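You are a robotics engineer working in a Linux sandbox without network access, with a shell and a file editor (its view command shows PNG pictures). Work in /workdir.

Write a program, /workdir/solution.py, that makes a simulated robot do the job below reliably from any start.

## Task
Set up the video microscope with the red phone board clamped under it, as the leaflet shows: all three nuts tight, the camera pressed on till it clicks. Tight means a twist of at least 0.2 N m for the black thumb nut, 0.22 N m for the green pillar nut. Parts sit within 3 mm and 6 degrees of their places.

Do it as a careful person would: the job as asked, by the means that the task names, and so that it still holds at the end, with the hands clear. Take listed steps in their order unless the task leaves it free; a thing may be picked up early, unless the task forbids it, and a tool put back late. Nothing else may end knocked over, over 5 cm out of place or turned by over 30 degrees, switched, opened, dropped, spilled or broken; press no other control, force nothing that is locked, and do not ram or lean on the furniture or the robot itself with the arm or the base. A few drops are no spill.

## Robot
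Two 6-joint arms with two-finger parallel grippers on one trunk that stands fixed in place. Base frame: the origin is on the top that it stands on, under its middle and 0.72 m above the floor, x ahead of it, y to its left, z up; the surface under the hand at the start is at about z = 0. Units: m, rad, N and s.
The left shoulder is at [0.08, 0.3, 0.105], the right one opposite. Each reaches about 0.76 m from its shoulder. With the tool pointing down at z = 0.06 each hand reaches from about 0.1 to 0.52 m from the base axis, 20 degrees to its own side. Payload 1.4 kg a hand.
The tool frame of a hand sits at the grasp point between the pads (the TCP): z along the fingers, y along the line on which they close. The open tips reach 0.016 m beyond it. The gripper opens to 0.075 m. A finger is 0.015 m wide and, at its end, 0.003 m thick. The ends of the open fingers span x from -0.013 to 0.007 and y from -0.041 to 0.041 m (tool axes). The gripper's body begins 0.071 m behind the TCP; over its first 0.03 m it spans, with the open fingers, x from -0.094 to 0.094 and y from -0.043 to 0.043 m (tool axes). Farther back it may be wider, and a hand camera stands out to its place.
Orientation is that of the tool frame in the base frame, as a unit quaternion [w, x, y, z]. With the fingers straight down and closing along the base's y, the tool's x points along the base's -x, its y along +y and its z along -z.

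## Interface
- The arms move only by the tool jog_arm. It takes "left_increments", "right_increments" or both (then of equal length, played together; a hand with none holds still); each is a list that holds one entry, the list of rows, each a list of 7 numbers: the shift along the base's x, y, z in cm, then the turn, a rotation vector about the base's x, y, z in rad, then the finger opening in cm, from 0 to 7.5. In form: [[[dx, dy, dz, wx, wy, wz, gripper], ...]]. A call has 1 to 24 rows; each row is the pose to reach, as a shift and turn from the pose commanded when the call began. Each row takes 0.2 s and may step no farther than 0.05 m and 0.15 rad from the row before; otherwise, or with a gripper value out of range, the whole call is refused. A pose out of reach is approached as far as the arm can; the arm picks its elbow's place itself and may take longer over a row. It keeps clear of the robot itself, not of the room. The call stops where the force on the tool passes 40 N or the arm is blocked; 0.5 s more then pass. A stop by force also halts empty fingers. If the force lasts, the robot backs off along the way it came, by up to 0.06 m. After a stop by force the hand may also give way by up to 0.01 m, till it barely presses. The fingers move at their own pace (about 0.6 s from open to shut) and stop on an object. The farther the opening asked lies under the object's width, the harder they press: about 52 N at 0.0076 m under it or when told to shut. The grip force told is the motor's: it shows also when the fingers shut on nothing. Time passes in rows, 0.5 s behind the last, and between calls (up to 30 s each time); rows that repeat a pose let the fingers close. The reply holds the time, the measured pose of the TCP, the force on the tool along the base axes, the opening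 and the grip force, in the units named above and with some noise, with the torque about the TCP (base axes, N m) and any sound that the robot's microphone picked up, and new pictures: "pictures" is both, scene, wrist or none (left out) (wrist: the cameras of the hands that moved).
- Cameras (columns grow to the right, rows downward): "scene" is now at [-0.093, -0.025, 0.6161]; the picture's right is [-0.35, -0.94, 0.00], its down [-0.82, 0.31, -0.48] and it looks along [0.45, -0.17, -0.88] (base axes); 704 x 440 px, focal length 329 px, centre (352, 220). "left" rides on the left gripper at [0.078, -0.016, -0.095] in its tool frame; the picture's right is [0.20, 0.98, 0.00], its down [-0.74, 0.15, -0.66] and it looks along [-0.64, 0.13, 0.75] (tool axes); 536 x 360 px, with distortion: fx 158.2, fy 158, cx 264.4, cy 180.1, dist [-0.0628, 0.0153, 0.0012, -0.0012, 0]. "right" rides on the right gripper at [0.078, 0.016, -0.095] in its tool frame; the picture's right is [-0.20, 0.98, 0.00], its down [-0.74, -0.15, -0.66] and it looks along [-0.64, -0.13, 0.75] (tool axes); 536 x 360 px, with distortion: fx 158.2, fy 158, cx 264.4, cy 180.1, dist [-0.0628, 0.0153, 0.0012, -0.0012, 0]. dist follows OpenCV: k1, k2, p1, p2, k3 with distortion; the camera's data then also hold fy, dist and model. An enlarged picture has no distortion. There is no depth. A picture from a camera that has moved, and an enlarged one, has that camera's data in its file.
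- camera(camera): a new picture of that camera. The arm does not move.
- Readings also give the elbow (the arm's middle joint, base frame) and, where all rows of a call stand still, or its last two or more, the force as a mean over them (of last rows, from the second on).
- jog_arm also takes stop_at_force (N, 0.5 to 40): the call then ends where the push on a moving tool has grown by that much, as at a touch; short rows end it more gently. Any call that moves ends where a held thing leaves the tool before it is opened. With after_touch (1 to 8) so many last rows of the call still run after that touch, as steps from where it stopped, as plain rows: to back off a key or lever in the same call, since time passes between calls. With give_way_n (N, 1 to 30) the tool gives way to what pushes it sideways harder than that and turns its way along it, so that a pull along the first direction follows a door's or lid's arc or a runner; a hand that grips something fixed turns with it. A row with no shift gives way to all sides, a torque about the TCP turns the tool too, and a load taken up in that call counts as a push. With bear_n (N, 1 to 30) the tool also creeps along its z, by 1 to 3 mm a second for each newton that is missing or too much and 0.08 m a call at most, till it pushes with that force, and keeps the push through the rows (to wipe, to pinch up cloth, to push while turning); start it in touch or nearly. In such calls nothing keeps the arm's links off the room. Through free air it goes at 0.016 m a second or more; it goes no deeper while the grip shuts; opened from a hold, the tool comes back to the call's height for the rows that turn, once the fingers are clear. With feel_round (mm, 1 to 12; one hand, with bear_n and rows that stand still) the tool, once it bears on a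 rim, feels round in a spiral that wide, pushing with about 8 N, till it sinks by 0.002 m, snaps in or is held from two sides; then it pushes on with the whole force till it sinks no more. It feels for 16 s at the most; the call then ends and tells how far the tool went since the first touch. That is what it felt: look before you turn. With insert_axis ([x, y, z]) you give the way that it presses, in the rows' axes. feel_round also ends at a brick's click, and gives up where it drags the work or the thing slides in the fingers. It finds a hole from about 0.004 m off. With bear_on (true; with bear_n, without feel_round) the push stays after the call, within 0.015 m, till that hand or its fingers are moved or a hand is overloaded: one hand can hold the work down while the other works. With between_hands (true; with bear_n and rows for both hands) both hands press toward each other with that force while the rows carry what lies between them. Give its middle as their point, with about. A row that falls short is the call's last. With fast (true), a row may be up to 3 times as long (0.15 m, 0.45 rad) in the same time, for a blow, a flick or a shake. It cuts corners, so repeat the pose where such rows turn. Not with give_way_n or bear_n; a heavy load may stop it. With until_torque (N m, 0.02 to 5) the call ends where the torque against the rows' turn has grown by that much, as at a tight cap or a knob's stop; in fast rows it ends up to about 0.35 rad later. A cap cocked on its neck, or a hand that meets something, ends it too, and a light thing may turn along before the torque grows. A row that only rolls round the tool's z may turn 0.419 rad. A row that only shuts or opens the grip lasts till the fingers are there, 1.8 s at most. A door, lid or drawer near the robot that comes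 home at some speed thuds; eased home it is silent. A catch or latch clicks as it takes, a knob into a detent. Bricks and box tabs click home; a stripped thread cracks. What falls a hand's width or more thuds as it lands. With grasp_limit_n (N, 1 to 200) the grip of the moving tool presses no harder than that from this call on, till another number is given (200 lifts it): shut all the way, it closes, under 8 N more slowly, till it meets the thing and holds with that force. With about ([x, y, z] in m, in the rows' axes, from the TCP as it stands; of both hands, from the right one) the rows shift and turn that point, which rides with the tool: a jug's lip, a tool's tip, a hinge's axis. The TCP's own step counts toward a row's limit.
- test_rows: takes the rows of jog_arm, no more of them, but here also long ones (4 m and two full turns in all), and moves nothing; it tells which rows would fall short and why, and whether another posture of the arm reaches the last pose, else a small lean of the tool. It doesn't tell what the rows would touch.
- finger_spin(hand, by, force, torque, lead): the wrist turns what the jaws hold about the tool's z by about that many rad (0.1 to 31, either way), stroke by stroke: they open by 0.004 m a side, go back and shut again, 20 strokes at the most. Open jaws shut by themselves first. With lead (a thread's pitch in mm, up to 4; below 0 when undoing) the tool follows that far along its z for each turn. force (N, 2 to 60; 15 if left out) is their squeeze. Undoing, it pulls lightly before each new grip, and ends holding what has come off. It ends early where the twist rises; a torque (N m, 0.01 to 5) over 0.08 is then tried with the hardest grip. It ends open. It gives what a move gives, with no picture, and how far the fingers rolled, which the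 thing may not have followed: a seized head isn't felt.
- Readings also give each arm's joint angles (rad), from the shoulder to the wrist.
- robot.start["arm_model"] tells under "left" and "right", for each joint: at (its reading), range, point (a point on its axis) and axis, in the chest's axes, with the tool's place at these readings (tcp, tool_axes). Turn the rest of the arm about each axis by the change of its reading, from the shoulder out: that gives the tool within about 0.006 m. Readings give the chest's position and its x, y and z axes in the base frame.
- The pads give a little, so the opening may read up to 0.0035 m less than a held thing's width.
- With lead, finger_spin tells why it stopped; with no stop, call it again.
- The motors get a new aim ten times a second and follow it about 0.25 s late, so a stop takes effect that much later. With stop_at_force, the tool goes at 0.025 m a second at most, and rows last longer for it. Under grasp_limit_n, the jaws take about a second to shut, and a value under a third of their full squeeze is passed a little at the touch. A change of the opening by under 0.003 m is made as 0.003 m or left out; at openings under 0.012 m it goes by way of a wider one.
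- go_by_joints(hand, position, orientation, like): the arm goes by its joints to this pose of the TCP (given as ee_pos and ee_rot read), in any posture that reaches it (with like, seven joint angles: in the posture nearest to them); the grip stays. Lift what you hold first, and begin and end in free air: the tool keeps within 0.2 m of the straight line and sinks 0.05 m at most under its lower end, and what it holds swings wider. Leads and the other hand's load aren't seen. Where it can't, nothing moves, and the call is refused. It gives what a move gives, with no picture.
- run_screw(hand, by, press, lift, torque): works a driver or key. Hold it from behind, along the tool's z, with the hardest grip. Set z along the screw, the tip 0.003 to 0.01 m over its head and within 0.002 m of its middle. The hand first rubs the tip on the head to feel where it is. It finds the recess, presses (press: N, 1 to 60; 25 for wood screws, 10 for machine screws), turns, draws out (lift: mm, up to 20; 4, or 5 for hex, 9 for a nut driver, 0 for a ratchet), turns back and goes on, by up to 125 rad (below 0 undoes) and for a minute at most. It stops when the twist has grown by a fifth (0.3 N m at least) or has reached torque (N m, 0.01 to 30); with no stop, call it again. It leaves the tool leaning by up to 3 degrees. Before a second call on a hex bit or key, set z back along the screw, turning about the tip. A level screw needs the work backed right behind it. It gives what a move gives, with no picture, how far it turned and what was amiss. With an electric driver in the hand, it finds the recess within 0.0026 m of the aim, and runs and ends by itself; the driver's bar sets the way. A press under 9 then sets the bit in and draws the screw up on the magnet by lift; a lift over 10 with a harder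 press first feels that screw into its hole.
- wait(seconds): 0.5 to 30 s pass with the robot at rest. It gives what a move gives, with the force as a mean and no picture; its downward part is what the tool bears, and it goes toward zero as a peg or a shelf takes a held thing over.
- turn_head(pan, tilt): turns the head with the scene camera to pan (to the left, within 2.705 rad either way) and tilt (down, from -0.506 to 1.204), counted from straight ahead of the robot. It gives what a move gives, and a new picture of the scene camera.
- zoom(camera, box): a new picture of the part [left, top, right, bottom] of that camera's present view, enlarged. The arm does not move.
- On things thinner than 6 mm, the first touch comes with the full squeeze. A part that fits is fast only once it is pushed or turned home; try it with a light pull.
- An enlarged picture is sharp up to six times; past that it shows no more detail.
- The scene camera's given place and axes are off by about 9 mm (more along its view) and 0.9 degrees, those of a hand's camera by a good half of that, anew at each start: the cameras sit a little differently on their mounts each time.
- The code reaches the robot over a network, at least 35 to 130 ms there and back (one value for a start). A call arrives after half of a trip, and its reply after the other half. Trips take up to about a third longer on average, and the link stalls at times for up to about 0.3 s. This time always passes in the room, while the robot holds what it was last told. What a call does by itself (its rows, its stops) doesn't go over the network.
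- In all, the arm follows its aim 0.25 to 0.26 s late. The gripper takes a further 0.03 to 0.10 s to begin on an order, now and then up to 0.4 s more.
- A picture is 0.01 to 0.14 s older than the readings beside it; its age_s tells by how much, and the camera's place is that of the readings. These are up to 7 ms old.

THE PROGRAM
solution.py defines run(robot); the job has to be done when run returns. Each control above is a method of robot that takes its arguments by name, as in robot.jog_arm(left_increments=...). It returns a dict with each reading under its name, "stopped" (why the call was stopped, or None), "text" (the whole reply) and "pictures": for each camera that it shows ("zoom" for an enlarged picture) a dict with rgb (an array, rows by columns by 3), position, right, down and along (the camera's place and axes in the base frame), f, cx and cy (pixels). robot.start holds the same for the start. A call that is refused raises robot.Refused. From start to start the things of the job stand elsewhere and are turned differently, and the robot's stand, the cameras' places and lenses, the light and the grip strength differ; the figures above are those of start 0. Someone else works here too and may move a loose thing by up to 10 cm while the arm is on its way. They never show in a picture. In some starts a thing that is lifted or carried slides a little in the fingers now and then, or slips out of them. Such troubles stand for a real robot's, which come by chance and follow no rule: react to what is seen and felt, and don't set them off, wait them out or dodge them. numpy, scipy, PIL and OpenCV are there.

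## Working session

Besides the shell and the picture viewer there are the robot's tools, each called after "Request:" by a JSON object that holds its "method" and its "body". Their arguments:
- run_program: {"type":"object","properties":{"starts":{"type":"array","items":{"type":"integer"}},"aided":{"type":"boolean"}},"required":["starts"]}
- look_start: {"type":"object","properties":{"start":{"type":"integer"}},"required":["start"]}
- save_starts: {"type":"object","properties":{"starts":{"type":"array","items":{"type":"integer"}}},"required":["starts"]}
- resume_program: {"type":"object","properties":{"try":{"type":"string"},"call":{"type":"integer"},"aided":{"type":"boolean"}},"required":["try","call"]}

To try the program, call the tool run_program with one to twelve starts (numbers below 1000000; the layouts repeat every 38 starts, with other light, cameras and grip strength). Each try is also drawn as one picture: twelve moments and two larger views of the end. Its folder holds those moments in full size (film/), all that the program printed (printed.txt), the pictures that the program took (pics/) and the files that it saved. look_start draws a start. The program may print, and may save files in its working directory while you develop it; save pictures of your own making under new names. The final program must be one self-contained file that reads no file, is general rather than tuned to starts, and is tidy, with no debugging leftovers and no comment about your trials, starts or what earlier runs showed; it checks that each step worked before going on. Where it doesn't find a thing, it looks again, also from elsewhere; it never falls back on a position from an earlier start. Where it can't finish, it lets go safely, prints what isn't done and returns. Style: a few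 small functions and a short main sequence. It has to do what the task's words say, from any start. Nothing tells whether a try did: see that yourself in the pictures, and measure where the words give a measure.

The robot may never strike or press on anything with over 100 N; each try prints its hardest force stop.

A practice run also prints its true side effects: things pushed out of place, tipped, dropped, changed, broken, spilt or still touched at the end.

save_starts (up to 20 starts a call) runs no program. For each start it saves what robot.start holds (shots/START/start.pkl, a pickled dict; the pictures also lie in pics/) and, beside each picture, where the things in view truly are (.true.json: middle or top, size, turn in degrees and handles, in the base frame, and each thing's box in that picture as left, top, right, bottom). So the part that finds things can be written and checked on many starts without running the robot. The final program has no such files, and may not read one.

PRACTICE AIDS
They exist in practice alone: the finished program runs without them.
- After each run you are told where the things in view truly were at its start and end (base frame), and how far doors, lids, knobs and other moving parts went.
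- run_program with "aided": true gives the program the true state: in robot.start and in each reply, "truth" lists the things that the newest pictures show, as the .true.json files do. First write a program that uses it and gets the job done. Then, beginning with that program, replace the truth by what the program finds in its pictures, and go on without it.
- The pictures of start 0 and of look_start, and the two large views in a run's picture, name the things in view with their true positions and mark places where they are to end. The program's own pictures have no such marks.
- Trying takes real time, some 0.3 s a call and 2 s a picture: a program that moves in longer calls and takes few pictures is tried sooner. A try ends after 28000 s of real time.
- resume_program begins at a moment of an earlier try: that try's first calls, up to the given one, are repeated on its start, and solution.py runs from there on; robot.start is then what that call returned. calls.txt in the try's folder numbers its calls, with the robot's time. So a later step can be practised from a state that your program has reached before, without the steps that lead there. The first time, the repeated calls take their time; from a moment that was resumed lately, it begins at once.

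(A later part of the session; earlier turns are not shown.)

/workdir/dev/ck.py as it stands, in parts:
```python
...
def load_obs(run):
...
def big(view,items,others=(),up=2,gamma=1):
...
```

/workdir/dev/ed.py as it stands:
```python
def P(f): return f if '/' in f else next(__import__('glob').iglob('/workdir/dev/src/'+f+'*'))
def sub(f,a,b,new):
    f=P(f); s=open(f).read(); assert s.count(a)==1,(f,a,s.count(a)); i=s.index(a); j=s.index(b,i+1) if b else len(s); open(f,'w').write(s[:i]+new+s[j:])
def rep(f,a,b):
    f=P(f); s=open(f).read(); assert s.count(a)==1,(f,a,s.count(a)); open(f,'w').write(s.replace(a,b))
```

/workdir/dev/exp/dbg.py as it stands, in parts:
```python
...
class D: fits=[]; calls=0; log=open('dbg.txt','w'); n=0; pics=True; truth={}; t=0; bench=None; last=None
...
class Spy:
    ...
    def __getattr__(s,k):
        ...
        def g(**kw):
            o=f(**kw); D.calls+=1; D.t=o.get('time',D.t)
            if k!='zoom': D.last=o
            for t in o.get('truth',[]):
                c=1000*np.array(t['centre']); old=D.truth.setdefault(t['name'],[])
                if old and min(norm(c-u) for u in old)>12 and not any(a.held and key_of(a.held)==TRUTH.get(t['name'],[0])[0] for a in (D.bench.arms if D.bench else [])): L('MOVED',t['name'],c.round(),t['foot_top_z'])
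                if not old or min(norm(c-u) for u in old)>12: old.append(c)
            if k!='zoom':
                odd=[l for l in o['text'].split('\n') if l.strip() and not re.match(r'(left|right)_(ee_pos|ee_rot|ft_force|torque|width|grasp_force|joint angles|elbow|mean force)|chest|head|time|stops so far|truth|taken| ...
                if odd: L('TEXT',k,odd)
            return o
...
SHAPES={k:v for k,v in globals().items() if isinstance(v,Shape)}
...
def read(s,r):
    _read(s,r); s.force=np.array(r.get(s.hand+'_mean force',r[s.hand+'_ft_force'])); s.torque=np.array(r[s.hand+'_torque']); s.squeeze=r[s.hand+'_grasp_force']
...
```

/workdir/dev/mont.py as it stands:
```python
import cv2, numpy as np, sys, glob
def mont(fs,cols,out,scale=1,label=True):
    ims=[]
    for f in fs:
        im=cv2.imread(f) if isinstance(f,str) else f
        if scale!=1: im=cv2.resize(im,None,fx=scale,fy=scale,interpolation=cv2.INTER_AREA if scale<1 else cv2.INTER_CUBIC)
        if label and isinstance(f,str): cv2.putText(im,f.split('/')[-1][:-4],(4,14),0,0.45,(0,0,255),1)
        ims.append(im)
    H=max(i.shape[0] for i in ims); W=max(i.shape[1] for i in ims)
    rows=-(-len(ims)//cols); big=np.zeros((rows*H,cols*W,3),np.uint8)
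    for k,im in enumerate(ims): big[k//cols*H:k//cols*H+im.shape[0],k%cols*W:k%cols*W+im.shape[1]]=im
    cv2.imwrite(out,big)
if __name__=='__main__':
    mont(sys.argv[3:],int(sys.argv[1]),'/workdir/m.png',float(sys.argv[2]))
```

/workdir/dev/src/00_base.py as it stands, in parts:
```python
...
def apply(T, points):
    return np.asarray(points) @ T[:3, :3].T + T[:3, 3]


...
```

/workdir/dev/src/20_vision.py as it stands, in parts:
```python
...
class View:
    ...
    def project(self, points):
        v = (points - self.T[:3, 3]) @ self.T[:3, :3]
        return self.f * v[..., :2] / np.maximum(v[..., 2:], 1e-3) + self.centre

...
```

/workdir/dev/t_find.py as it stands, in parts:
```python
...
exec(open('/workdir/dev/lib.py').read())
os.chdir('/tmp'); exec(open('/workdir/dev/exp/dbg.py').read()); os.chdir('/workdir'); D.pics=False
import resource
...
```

```bash
cd /workdir; python3 - <<'EOF'
exec(open('/workdir/dev/ed.py').read())
rep('/workdir/dev/exp/dbg.py',"            if k!='zoom': D.last=o\n","            if k!='zoom': D.last=o\n            if D.t>globals().get('LIMIT',3000): raise RuntimeError('time limit')\n")
EOF
python3 dev/sum.py 41 10 15 | cut -c1-800;  python3 dev/sum.py 41 7 | cut -c1-500 | head -32
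```

```text
041_start10 STAND [275. -90.] -1  |cradl l0t10  |board r0t10  |clamp l0t0 
  clamp@183 l0t20 rock ok 
  thumb@230 r0t0 ok taps2 (-0.3 -0.1 2.3) 
  thumb@325 r0t30 !365 the right thumb nut slipped out of the fingers in [deliver, screw_down, send, send, send] BAD taps2 (0.0 0.0 0.0) SEARCH right thumb nut !521 the right thumb nut is not to be found SKIP right thumb nut SEARCH right thumb nut FOUND right thumb nut [ 321. -175.   30.] up -0.38 views 1 
  long@523 r0t60d24 rock fell25 moved:long ok  |lamp r4t30 
  orang@630 l0t45d12 fell11 moved:orang ok 
  focus@673 r0t20 moved:focus ok 
  brack@720 r1t-10 far#400r(-4.3 -4.1 2.5 ) ok (0.4 0.5 1.8) 
  washe@761 l0t45 BAD (5.9 -1.4 -4.2) TRUE [177. 184.] !806 the washer does not sit right in [deliver] BAD (5.4 -1.3 -3.9) TRUE [177. 184.] 
  washe@811 r0t40 rock !850 the washer does not go down in [deliver, slide] moved:washe BAD (-2.4 -1.9 0.5) 
  washe@860 l0t60 rock BAD taps2 (-0.2 0.6 0.9) !916 the washer does not sit right in [deliver] ok taps2 
  green@924 r0t50 heard957:thud !958 the green nut slipped out of the fingers in [deliver, screw_down, send, send, send] SEARCH green nut FOUND green nut [496.  87.  17.] up 0.00 views 2 
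  green@964 l0t50s-26 STOP !970 the green nut is not where it was in [fetch] SEARCH green nut FOUND green nut [483.  83.  17.] up 0.00 views 2 
  green@979 r0t70 !982 the green nut is not where it was in [fetch] SEARCH green nut FOUND green nut [484.  83.  17.] up 0.00 views 2 
  green@991 r0t70 moved:green heard1023:thud !1024 the green nut slipped out of the fingers in [deliver, screw_down, send, send, send] SEARCH green nut FOUND green nut [328. -73.  28.] up 0.07 views 1 !1027 no hand can take the green nut as it lies SKIP green nut 
  lens@1027 l0t45 !1042 forced drop [ 207. -221.  131.] heard1043:thud !1044 the zoom lens slipped out of the fingers in [deliver, carry, travel, swing, swing, send, send] SEARCH zoom lens FOUND zoom lens [ 210. -253.   22.] up 0.00 views 1 
  lens@1047 r0t45 !1065 a move was refused: row 1 steps farther than a row can; nothing moved in [deliver, carry, travel, swing, swing, send, send]  |lens l0t60  |camer r0t40 
  monit@1177 r2t55 STOP 
  monit@1202 l4t55 far#750l(-9.6 -53.1 9.2 ) !1210 the monitor is not where it was in [fetch] 
  monit@1210 r4t40 moved:monit !1216 the monitor is not where it was in [fetch] SEARCH monitor moved:MOVED moved:thumb !1355 the monitor is not to be found SKIP monitor DONE cpu 599 09:23:01 2533s
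041_start15 MISSING ['right gold clamp', 'right thumb nut'] STAND [280.   9.] -2  |cradl l0t0  |board l0t0 
  clamp@131 l0t30s-14 STOP 
  clamp@153 l0t0 ok SEARCH right gold clamp moved:thumb moved:MOVED FOUND right gold clamp [129.  35.   0.] up 1.00 views 7 
  clamp@232 r0t10 rock ok 
  thumb@278 l0t30 !310 the left thumb nut slipped out of the fingers in [deliver, screw_down, send, send, send] BAD (1.6 1.4 0.7) 
  thumb@316 r0t10 !321 the left thumb nut is not where it was in [fetch] BAD (-2.8 -0.6 -7.6) 
  thumb@336 r0t30 !338 the left thumb nut is not where it was in [fetch] SEARCH left thumb nut FOUND left thumb nut [516. 173.   0.] up 1.00 views 7 
  thumb@375 l0t10 !387 the fingers did not shut on the left thumb nut in [fetch, take_hold] 
  thumb@388 l0t45 !393 the left thumb nut is not where it was in [fetch] SEARCH left thumb nut FOUND left thumb nut [507. 201.  11.] up 0.31 views 5 
  monit@425 l3t10 STOP far#252l(-0.1 -4.7 0.8 ) !430 the monitor is not where it was in [fetch] 
  monit@430 l5t20 STOP !440 the fingers did not shut on the monitor in [fetch, take_hold] 
  thumb@441 l0t65s-14 STOP !443 The left arm was held up: a pose was out of reach in [swing, swing, send, send] !447 the left thumb nut is not where it was in [fetch] SEARCH left thumb nut FOUND left thumb nut [510. 198.   4.] up 0.85 views 1 
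  thumb@450 l0t60 !493 a pose was out of reach in [deliver, screw_down, send, send, send] BAD (-7.2 3.1 2.4) TRUE [35. 50.] 
  thumb@503 r0t45 moved:board moved:MOVED far#310l(-15.8 -15.3 -2.0 ) !536 the left thumb nut slipped out of the fingers in [deliver, screw_down, send, send, send] BAD (-2.4 -2.7 4.5) TRUE [35. 50.] 
  thumb@545 l0t-10 !555 the fingers did not shut on the left thumb nut in [fetch, take_hold] BAD (-0.4 -1.6 0.8) TRUE [35. 50.] 
  thumb@559 r0t0 BAD (-2.3 -1.9 -0.8) TRUE [30. 45.] !618 the left thumb nut does not sit right in [deliver] BAD (-1.2 -1.5 -1.8) TRUE [30. 45.] 
  thumb@621 r0t60 ok (-1.4 -1.7 -0.6) SEARCH right thumb nut !770 the right thumb nut is not to be found SKIP right thumb nut 
  long@770 l0t40d72 !778 the long spacer is not where it was in [fetch] SEARCH long spacer FOUND long spacer [551. 113.  -0.] up 1.00 views 1 
  long@781 l0t30d72 moved:long !789 the fingers did not shut on the long spacer in [fetch, take_hold] 
  long@790 l0t30 STOP far#384l(20.0 21.4 0.4 ) !792 the long spacer is not where it was in [fetch] 
  long@792 l0t55s-14 STOP !802 the fingers did not shut on the long spacer in [fetch, take_hold] 
  long@803 l0t30 STOP far#387l(34.9 -13.7 0.9 ) !807 the long spacer is not where it was in [fetch] 
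  long@807 l1t40s-26 STOP !817 the fingers did not shut on the long spacer in [fetch, take_hold] 
  long@817 l1t55s26 STOP !821 the long spacer is not where it was in [fetch] !823 a pose was out of reach in [recover, withdraw, send, send] SEARCH long spacer FOUND long spacer [700.  53.  -0.] up 1.00 views 2 
  long@831 l0t60d24 !844 the fingers did not shut on the long spacer in [fetch, take_hold] 
  long@845 l0t60d24 
  long@856 l0t60 STOP 
  long@867 l0t60 STOP 
  long@878 l0t60 STOP FAILED RuntimeError: too many troubles
041_start7 STAND [ 276. -188.] -1 
  cradl@56 r0t0 far#47s(-1.0 3.2 -2.4 ) ok  |board r0t0 
  clamp@128 l1t30 ok taps4  |clamp r0t0 
  thumb@226 r0t0 ok taps5 
  thumb@334 r0t30 BAD (0.5 -0.9 -2.5) TRUE [30. 45.] !445 the right thumb nut does not sit right in [deliver] far#315s(-2.4 -3.3 -9.8 ) BAD (1.6 -2.0 -4.1) TRUE [30. 45.]  |thumb r0t0 
  long@474 l0t60d24 rock fell24 moved:long BAD (2.1 -1.0 -3.6) TRUE [16. 71.] !542 the long spacer does not sit right in [deliver] BAD (3.3 -1.4 -5.4) TRUE [16. 71.] 
  long@547 r0t-40 STOP moved:thumb !560 a move was refused: row 1 steps farther than a row can; nothing moved in [set_down, travel, swing, swing, send, send] 
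  long@572 r0t40d72 fell70 ok 
  lamp@620 r0t20d60 fell59 moved:lamp ok 
  orang@664 r0t20d36 fell34 moved:orang ok  |focus r0t20 
  brack@753 r0t-20 far#506l(1.5 0.8 0.5 ) ok (0.3 0.9 1.7)  |washe r0t-30 
  green@840 r0t30 heard874:thud !875 the green nut slipped out of the fingers in [deliver, screw_down, send, send, send] SEARCH green nut FOUND green nut [ 358. -141.   32.] up -0.03 views 1 
  green@878 r0t60 far#621s(9.1 7.4 -2.6 ) !1021 the green nut does not come tight in [deliver, screw_down] BAD (1.7 -0.7 -1.3) TRUE [182. 199.] 
  green@1028 r0t45 !1150 the green nut does not come tight in [deliver, screw_down] BAD (-0.5 0.1 -3.2) TRUE [182. 199.] 
  green@1158 l0t70 !1171 the green nut slipped out of the fingers in [deliver, screw_down, send, send, send] BAD (-0.5 0.1 -3.2) TRUE [182. 199.] 
  green@1178 r0t30 !1297 the green nut does not come tight in [deliver, screw_down] BAD (-0.6 0.0 -3.1) TRUE [182. 199.] 
  green@1305 r0t45 !1424 the green nut does not come tight in [deliver, screw_down] BAD (0.1 0.3 -2.5) TRUE [182. 199.] 
  green@1430 r0t60 !1551 the green nut does not come tight in [deliver, screw_down] BAD (0.5 -0.2 -1.2) TRUE [182. 199.] 
  green@1557 l0t55 !1826 the green nut does not come tight in [deliver, screw_down] BAD (-0.2 0.4 -2.5) TRUE [182. 199.] 
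  green@1835 l0t70 !2011 the green nut does not come tight in [deliver, screw_down] BAD taps3 (1.3 -0.5 -5.1) TRUE [182. 199.] 
  green@2021 r0t30 !2140 the green nut does not come tight in [deliver, screw_down] BAD (-0.4 0.1 -2.9) TRUE [182. 199.] 
  green@2148 r0t45 !2267 the green nut does not come tight in [deliver, screw_down] BAD (-0.2 -0.1 -2.5) TRUE [182. 199.] 
  green@2273 r0t60 !2394 the green nut does not come tight in [deliver, screw_down] BAD (0.4 -0.2 -1.1) TRUE [182. 199.] 
  green@2400 l0t55 !2672 the green nut does not come tight in [deliver, screw_down] BAD (-0.4 0.1 -2.6) TRUE [182. 199.] 
  green@2681 l0t70 !2740 the green nut slipped out of the fingers in [deliver, enter, glide, send, send] !2740 the green nut could not be put in its place SKIP green nut SEARCH green nut moved:green heard2772:thud, thud FOUND green nut [715.  59.  17.] up -0.00 views 17 
  lens@2815 r0t45 !2829 forced drop [ 407. -326.  191.] heard2830:thud !2831 the zoom lens slipped out of the fingers in [deliver, carry, travel, swing, swing, send, send] SEARCH zoom lens FOUND zoom lens [ 446. -342.   22.] up -0.00 views 6 
  lens@2867 r0t50s14 STOP far#855r(-2.9 3.3 -1.7 ) far#856s(15.6 -4.7 -17.1 )  |lens l0t55  |camer r0t20 
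  monit@2982 l4t60 STOP moved:monit far#929s(-1.3 -14.5 5.3 ) 
  monit@3005 l0t0 STOP far#933l(2.4 -5.1 -3.1 ) far#934s(6.6 -9.4 1.8 ) 
  monit@3026 l0t0 STOP 
  monit@3046 l0t0 STOP 
  monit@3067 l0t0 STOP 
```

```bash
cd /workdir; ex(){ awk -F'[][ ]' -v A=$2 -v B=$3 '$2>=A && $2<=B' runs/041_start$1/dbg.txt | sed 's/^\[\([0-9]*\) [0-9]*s\]/\1/; s/px.mm//; s/ moved//' | cut -c1-${4:-170}; }; ex 7 850 875
```

```text
850   grip (0, 200) width 33.0 squeeze 60.2
852 see#549 r green nut: ok sc 0.66 n 156 (1.4 -2.6 -1.3 | -0.7 -0.3 -0.0) sd (0.5 0.7 1.0 | 1.0 0.7 0.4)  6.0
853 see#550 s green nut: NO sc 0.00 n 0 (0.0 0.0 0.0 | 0.0 0.0 0.0) sd (1.6 1.7 1.4 | 0.4 0.4 0.7)  2.4
853 in hand (-2.3 -0.2 2.5 | 0.2 -0.9 -0.0)
856 attend 309 mm 22 deg
857 see#551 l stand: ok sc 0.95 n 313 (-2.0 1.6 -2.0 | 0.2 0.2 -0.2) sd (5.7 4.3 4.6 | 0.6 0.7 0.6)  1.3
858 see#552 s stand: ok sc 0.96 n 400 (-0.1 0.0 -0.0 | -0.0 0.0 -0.0) sd (0.2 0.2 0.2 | 0.2 0.2 0.2)  1.5
859 see#553 r green nut: ok sc 0.68 n 155 (-0.2 -0.5 0.3 | -1.5 0.9 -0.1) sd (0.4 0.7 0.6 | 0.7 0.4 0.5)  6.2
860 see#554 l stand: NO sc 0.00 n 0 (0.0 0.0 0.0 | 0.0 0.0 0.0) sd (0.2 0.3 0.4 | 0.2 0.2 0.2)  2.9
860 see#555 l focus arm: ok sc 0.76 n 208 (-0.3 -0.3 0.5 | -0.0 -0.1 -0.3) sd (0.4 0.5 0.6 | 0.3 0.3 0.3)  3.0
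860 see#556 l monitor bracket: ok sc 0.82 n 391 (0.5 0.1 -0.5 | -0.2 0.1 0.0) sd (0.3 0.3 0.4 | 0.2 0.2 0.2)  2.6
860 see#557 l washer: ok sc 0.80 n 93 (0.3 -0.2 -0.5 | 0.9 -0.6 0.2) sd (0.3 0.3 0.3 | 0.4 0.4 1.0)  2.9
860 see#558 l green nut: ok sc 0.85 n 75 (9.2 -19.5 -4.1 | -1.3 -0.0 -3.1) sd (2.7 2.5 2.7 | 0.6 0.8 0.8)  3.0
861 see#559 s stand: NO sc 1.00 n 9 (0.0 -0.0 0.0 | -0.1 -0.1 -0.1) sd (0.2 0.2 0.2 | 0.2 0.2 0.2)  2.9
861 see#560 s focus arm: ok sc 0.89 n 213 (0.0 -0.3 0.2 | 0.5 -0.4 -0.1) sd (0.2 0.2 0.2 | 0.2 0.2 0.2)  3.0
861 see#561 s monitor bracket: ok sc 0.77 n 348 (0.1 -0.1 0.1 | 0.0 -0.3 -0.1) sd (0.2 0.2 0.2 | 0.2 0.2 0.2)  2.9
861 see#562 s washer: ok sc 0.90 n 130 (-0.0 0.1 -0.3 | 0.2 0.3 -0.1) sd (0.2 0.2 0.2 | 0.3 0.3 0.9)  3.1
861 see#563 s green nut: NO sc 0.08 n 45 (0.4 -0.8 -0.3 | 0.0 0.0 -0.2) sd (0.8 1.5 0.5 | 0.3 0.4 1.0)  3.2
862 see#564 r stand: NO sc 0.00 n 0 (0.0 0.0 0.0 | 0.0 0.0 0.0) sd (1.7 2.5 0.8 | 0.4 0.4 1.0)  2.4
862 see#565 r focus arm: NO sc 0.09 n 190 (2.7 -4.6 -1.4 | -0.1 -0.4 0.6) sd (1.2 1.7 0.6 | 0.4 0.4 1.0)  2.5
862 see#566 r monitor bracket: NO sc 0.17 n 236 (-2.3 1.8 0.8 | -0.1 0.1 0.6) sd (1.1 1.6 0.6 | 0.4 0.4 1.0)  3.4
862 see#567 r washer: NO sc 0.10 n 108 (-0.4 -0.7 -0.2 | -0.2 0.1 0.9) sd (1.0 1.6 0.6 | 0.4 0.4 1.3)  2.4
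862 see#568 r green nut: ok sc 0.70 n 124 (0.2 0.4 -0.1 | -0.0 -0.1 -0.0) sd (0.3 0.4 0.3 | 0.3 0.3 0.5)  3.0
865   settle r 3 calls, miss (0.1 -1.0 0.4 | 0.1 -0.2 -0.1) F [-0.1 -0.4 -0.3] sag [ 4.  4. -7.  1.  7. 18.]
866 see#569 l stand: ok sc 0.93 n 310 (0.2 0.4 -0.1 | 0.0 0.1 0.1) sd (0.2 0.3 0.2 | 0.2 0.2 0.2)  1.3
867 see#570 s stand: ok sc 0.96 n 401 (-0.1 -0.0 0.0 | -0.0 0.0 0.0) sd (0.2 0.2 0.2 | 0.2 0.2 0.2)  1.5
868 see#571 r green nut: ok sc 0.77 n 157 (-0.0 -0.1 0.1 | 0.1 0.0 -0.1) sd (0.3 0.5 0.6 | 0.7 0.4 0.5)  6.2
869 see#572 l stand: NO sc 0.00 n 0 (0.0 0.0 0.0 | 0.0 0.0 0.0) sd (0.2 0.2 0.2 | 0.2 0.2 0.2)  3.3
869 see#573 l focus arm: ok sc 0.75 n 209 (0.0 0.1 -0.1 | -0.2 0.1 -0.1) sd (0.2 0.3 0.2 | 0.2 0.2 0.2)  3.4
869 see#574 l monitor bracket: ok sc 0.79 n 386 (0.2 0.2 -0.2 | -0.1 -0.1 0.0) sd (0.2 0.2 0.2 | 0.2 0.2 0.2)  2.9
869 see#575 l washer: ok sc 0.80 n 122 (0.3 -0.2 -0.2 | 0.4 0.0 0.1) sd (0.2 0.2 0.2 | 0.3 0.3 0.9)  3.2
869 see#576 l green nut: ok sc 0.71 n 108 (1.3 -1.2 -2.3 | -0.2 -0.3 0.3) sd (1.3 1.7 1.1 | 0.4 0.5 1.0)  3.4
870 see#577 s stand: ok sc 1.00 n 25 (-0.0 -0.1 0.0 | -0.1 -0.0 -0.1) sd (0.2 0.2 0.2 | 0.2 0.2 0.2)  2.9
870 see#578 s focus arm: ok sc 0.85 n 294 (-0.0 -0.1 0.1 | 0.3 -0.2 0.0) sd (0.2 0.2 0.2 | 0.2 0.2 0.2)  3.0
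870 see#579 s monitor bracket: ok sc 0.75 n 348 (0.1 -0.1 0.1 | 0.1 -0.2 -0.1) sd (0.2 0.2 0.2 | 0.2 0.2 0.2)  2.9
870 see#580 s washer: ok sc 0.82 n 118 (0.1 -0.0 -0.1 | 0.1 -0.2 -0.2) sd (0.2 0.2 0.2 | 0.2 0.2 0.8)  3.1
870 see#581 s green nut: NO sc 0.13 n 63 (-2.6 4.4 1.7 | -0.0 0.1 0.6) sd (0.7 1.1 0.5 | 0.3 0.3 1.0)  3.2
871 see#582 r stand: NO sc 0.00 n 0 (0.0 0.0 0.0 | 0.0 0.0 0.0) sd (1.3 1.8 0.7 | 0.3 0.3 0.9)  2.7
871 see#583 r focus arm: NO sc 0.02 n 231 (-0.4 1.2 0.4 | 0.0 -0.0 0.4) sd (0.9 1.2 0.5 | 0.3 0.3 0.9)  2.9
871 see#584 r monitor bracket: NO sc 0.12 n 224 (0.4 -0.6 -0.3 | -0.0 -0.1 -0.1) sd (0.8 1.2 0.5 | 0.3 0.3 0.9)  4.5
871 see#585 r washer: NO sc 0.13 n 92 (-0.0 -1.5 -0.9 | 0.1 0.5 -0.9) sd (0.7 1.1 0.5 | 0.3 0.4 1.1)  2.8
871 see#586 r green nut: ok sc 0.84 n 126 (0.0 0.1 -0.0 | -0.1 0.0 0.0) sd (0.2 0.3 0.2 | 0.3 0.3 0.5)  3.1
873 WIGGLE green hop (-0.2 -0.8 5.3 | -0.2 0.0 -0.1) level 13.0 rest 6.5 F [0.6 0.2 0. ]
873    SLIDE 0 drop 0
874 TEXT jog_arm ['heard: thud']
875     screw_down: off (-5.5 17.5 2.0 | 1.3 1.2 -102.0) aim [-1.1 -0.3 -0.2] F [ 0.7 -1.3  0. ] T [-0.03  0.    0.04] w 0.0
875 TROUBLE the green nut slipped out of the fingers; trying again in ['deliver', 'screw_down', 'send', 'send', 'send']
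```

```bash
cd /workdir; python3 dev/mont.py 3 0.8 runs/041_start7/s0558.jpg runs/041_start7/s0563.jpg runs/041_start7/s0566.jpg runs/041_start7/s0576.jpg runs/041_start7/s0581.jpg runs/041_start7/s0584.jpg; ex(){ awk -F'[][ ]' -v A=$2 -v B=$3 '$2>=A && $2<=B' runs/041_start$1/dbg.txt | sed 's/^\[\([0-9]*\) [0-9]*s\]/\1/; s/px.mm//; s/ moved//' | cut -c1-${4:-170}; }; ex 7 838 850 | tail -9
```

```text
840 RESULT washer True (1.1 -0.3 1.0 | 0.8 -1.3 -0.4) TRUE [177. 184.]
840 CHECKPOINT 12 840
840 ===== green nut right pinch 0 tilt 30 drop 0 sweep 105 cost 1.4  from [ 256. -556.    0.] cpu 1
843   grip (47.2,) width 47.6 squeeze 0.1
845 see#547 r green nut: ok sc 0.87 n 181 (-5.9 -3.6 1.5 | -0.7 0.6 0.7) sd (3.3 3.4 3.1 | 0.7 0.6 6.4)  6.0
846   settle r 1 calls, miss (0.2 -1.2 -0.5 | -0.8 0.4 0.5) F [-0.4 -0.1  0.5] sag 
847 see#548 r green nut: ok sc 0.81 n 176 (-0.1 0.8 0.2 | -0.0 -0.1 -0.5) sd (1.5 1.5 0.9 | 0.3 0.3 2.1)  6.1
849   settle r 2 calls, miss (0.2 -0.1 -0.5 | -0.2 0.1 0.3) F [0.1 0.3 0.1] sag [-4.  3. -3.  3. -8. 10.]
850   grip (0, 200) width 33.0 squeeze 60.2
```

View /workdir/m.png

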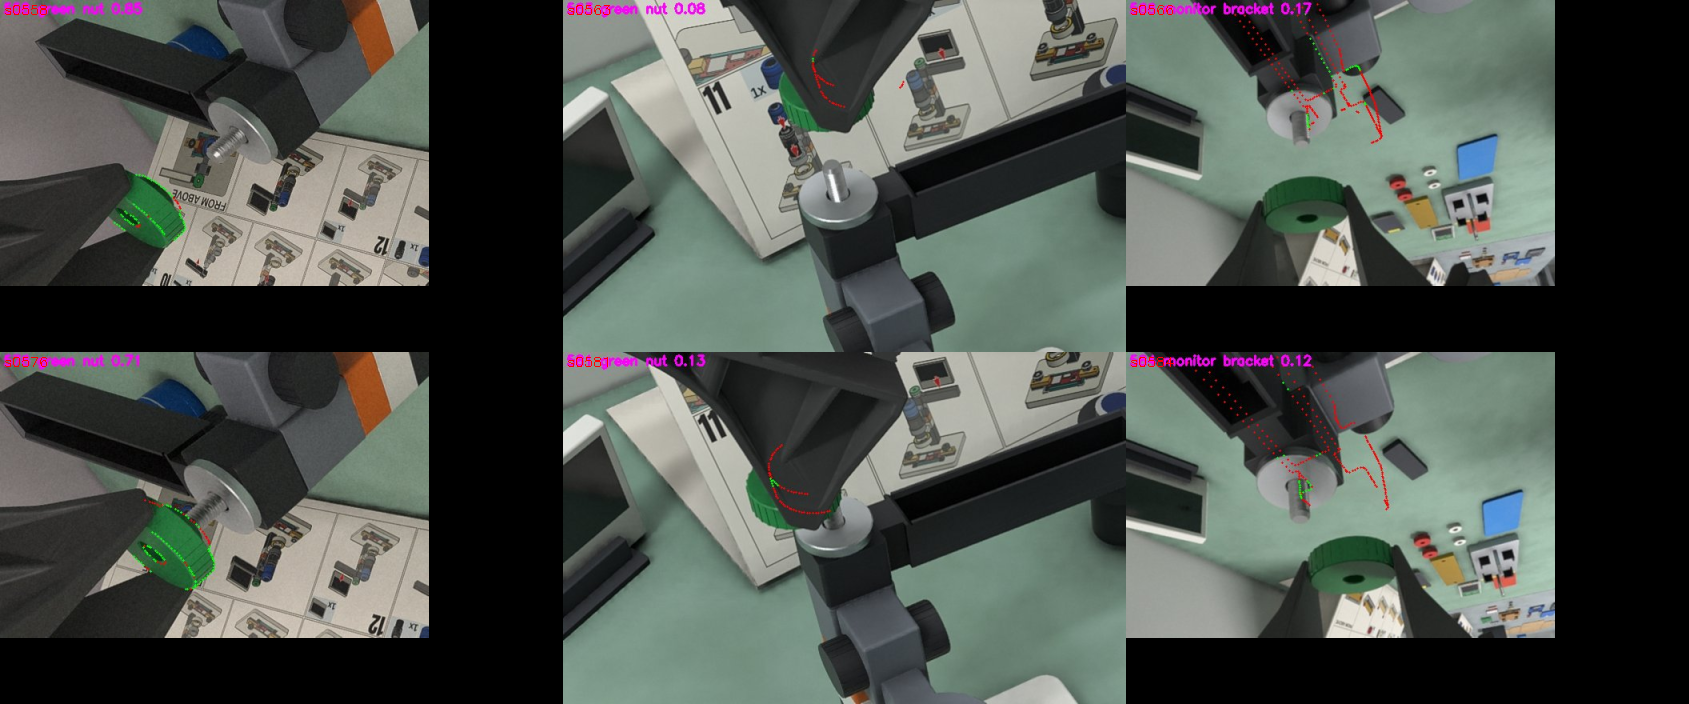

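```bash
cd /workdir; cat > /tmp/t.py <<'EOF'
exec(open('/workdir/dev/ck.py').read())
O={o['n']:o for o in load_obs('runs/041_start7')}
ims=[]
for n in (547,549,558,576):
    o=O[n]; v=o['view']; S=SHAPES[o['shape']]; px=v.project(apply(o['T'],S.corners)); c=px.mean(0); r=np.ptp(px,axis=0).max()*.62
    up=int(420/(2*r))+1; im=big(v,[(S,o['T'])],o['others'],up,0.7); a=((c-r)*up).astype(int).clip(0); b=((c+r)*up).astype(int)
    ims.append(cv2.resize(im[a[1]:b[1],a[0]:b[0]],(480,480)))
cv2.imwrite('m.png',np.hstack(ims))
EOF
python3 /tmp/t.py
```

```text
(no output)
```

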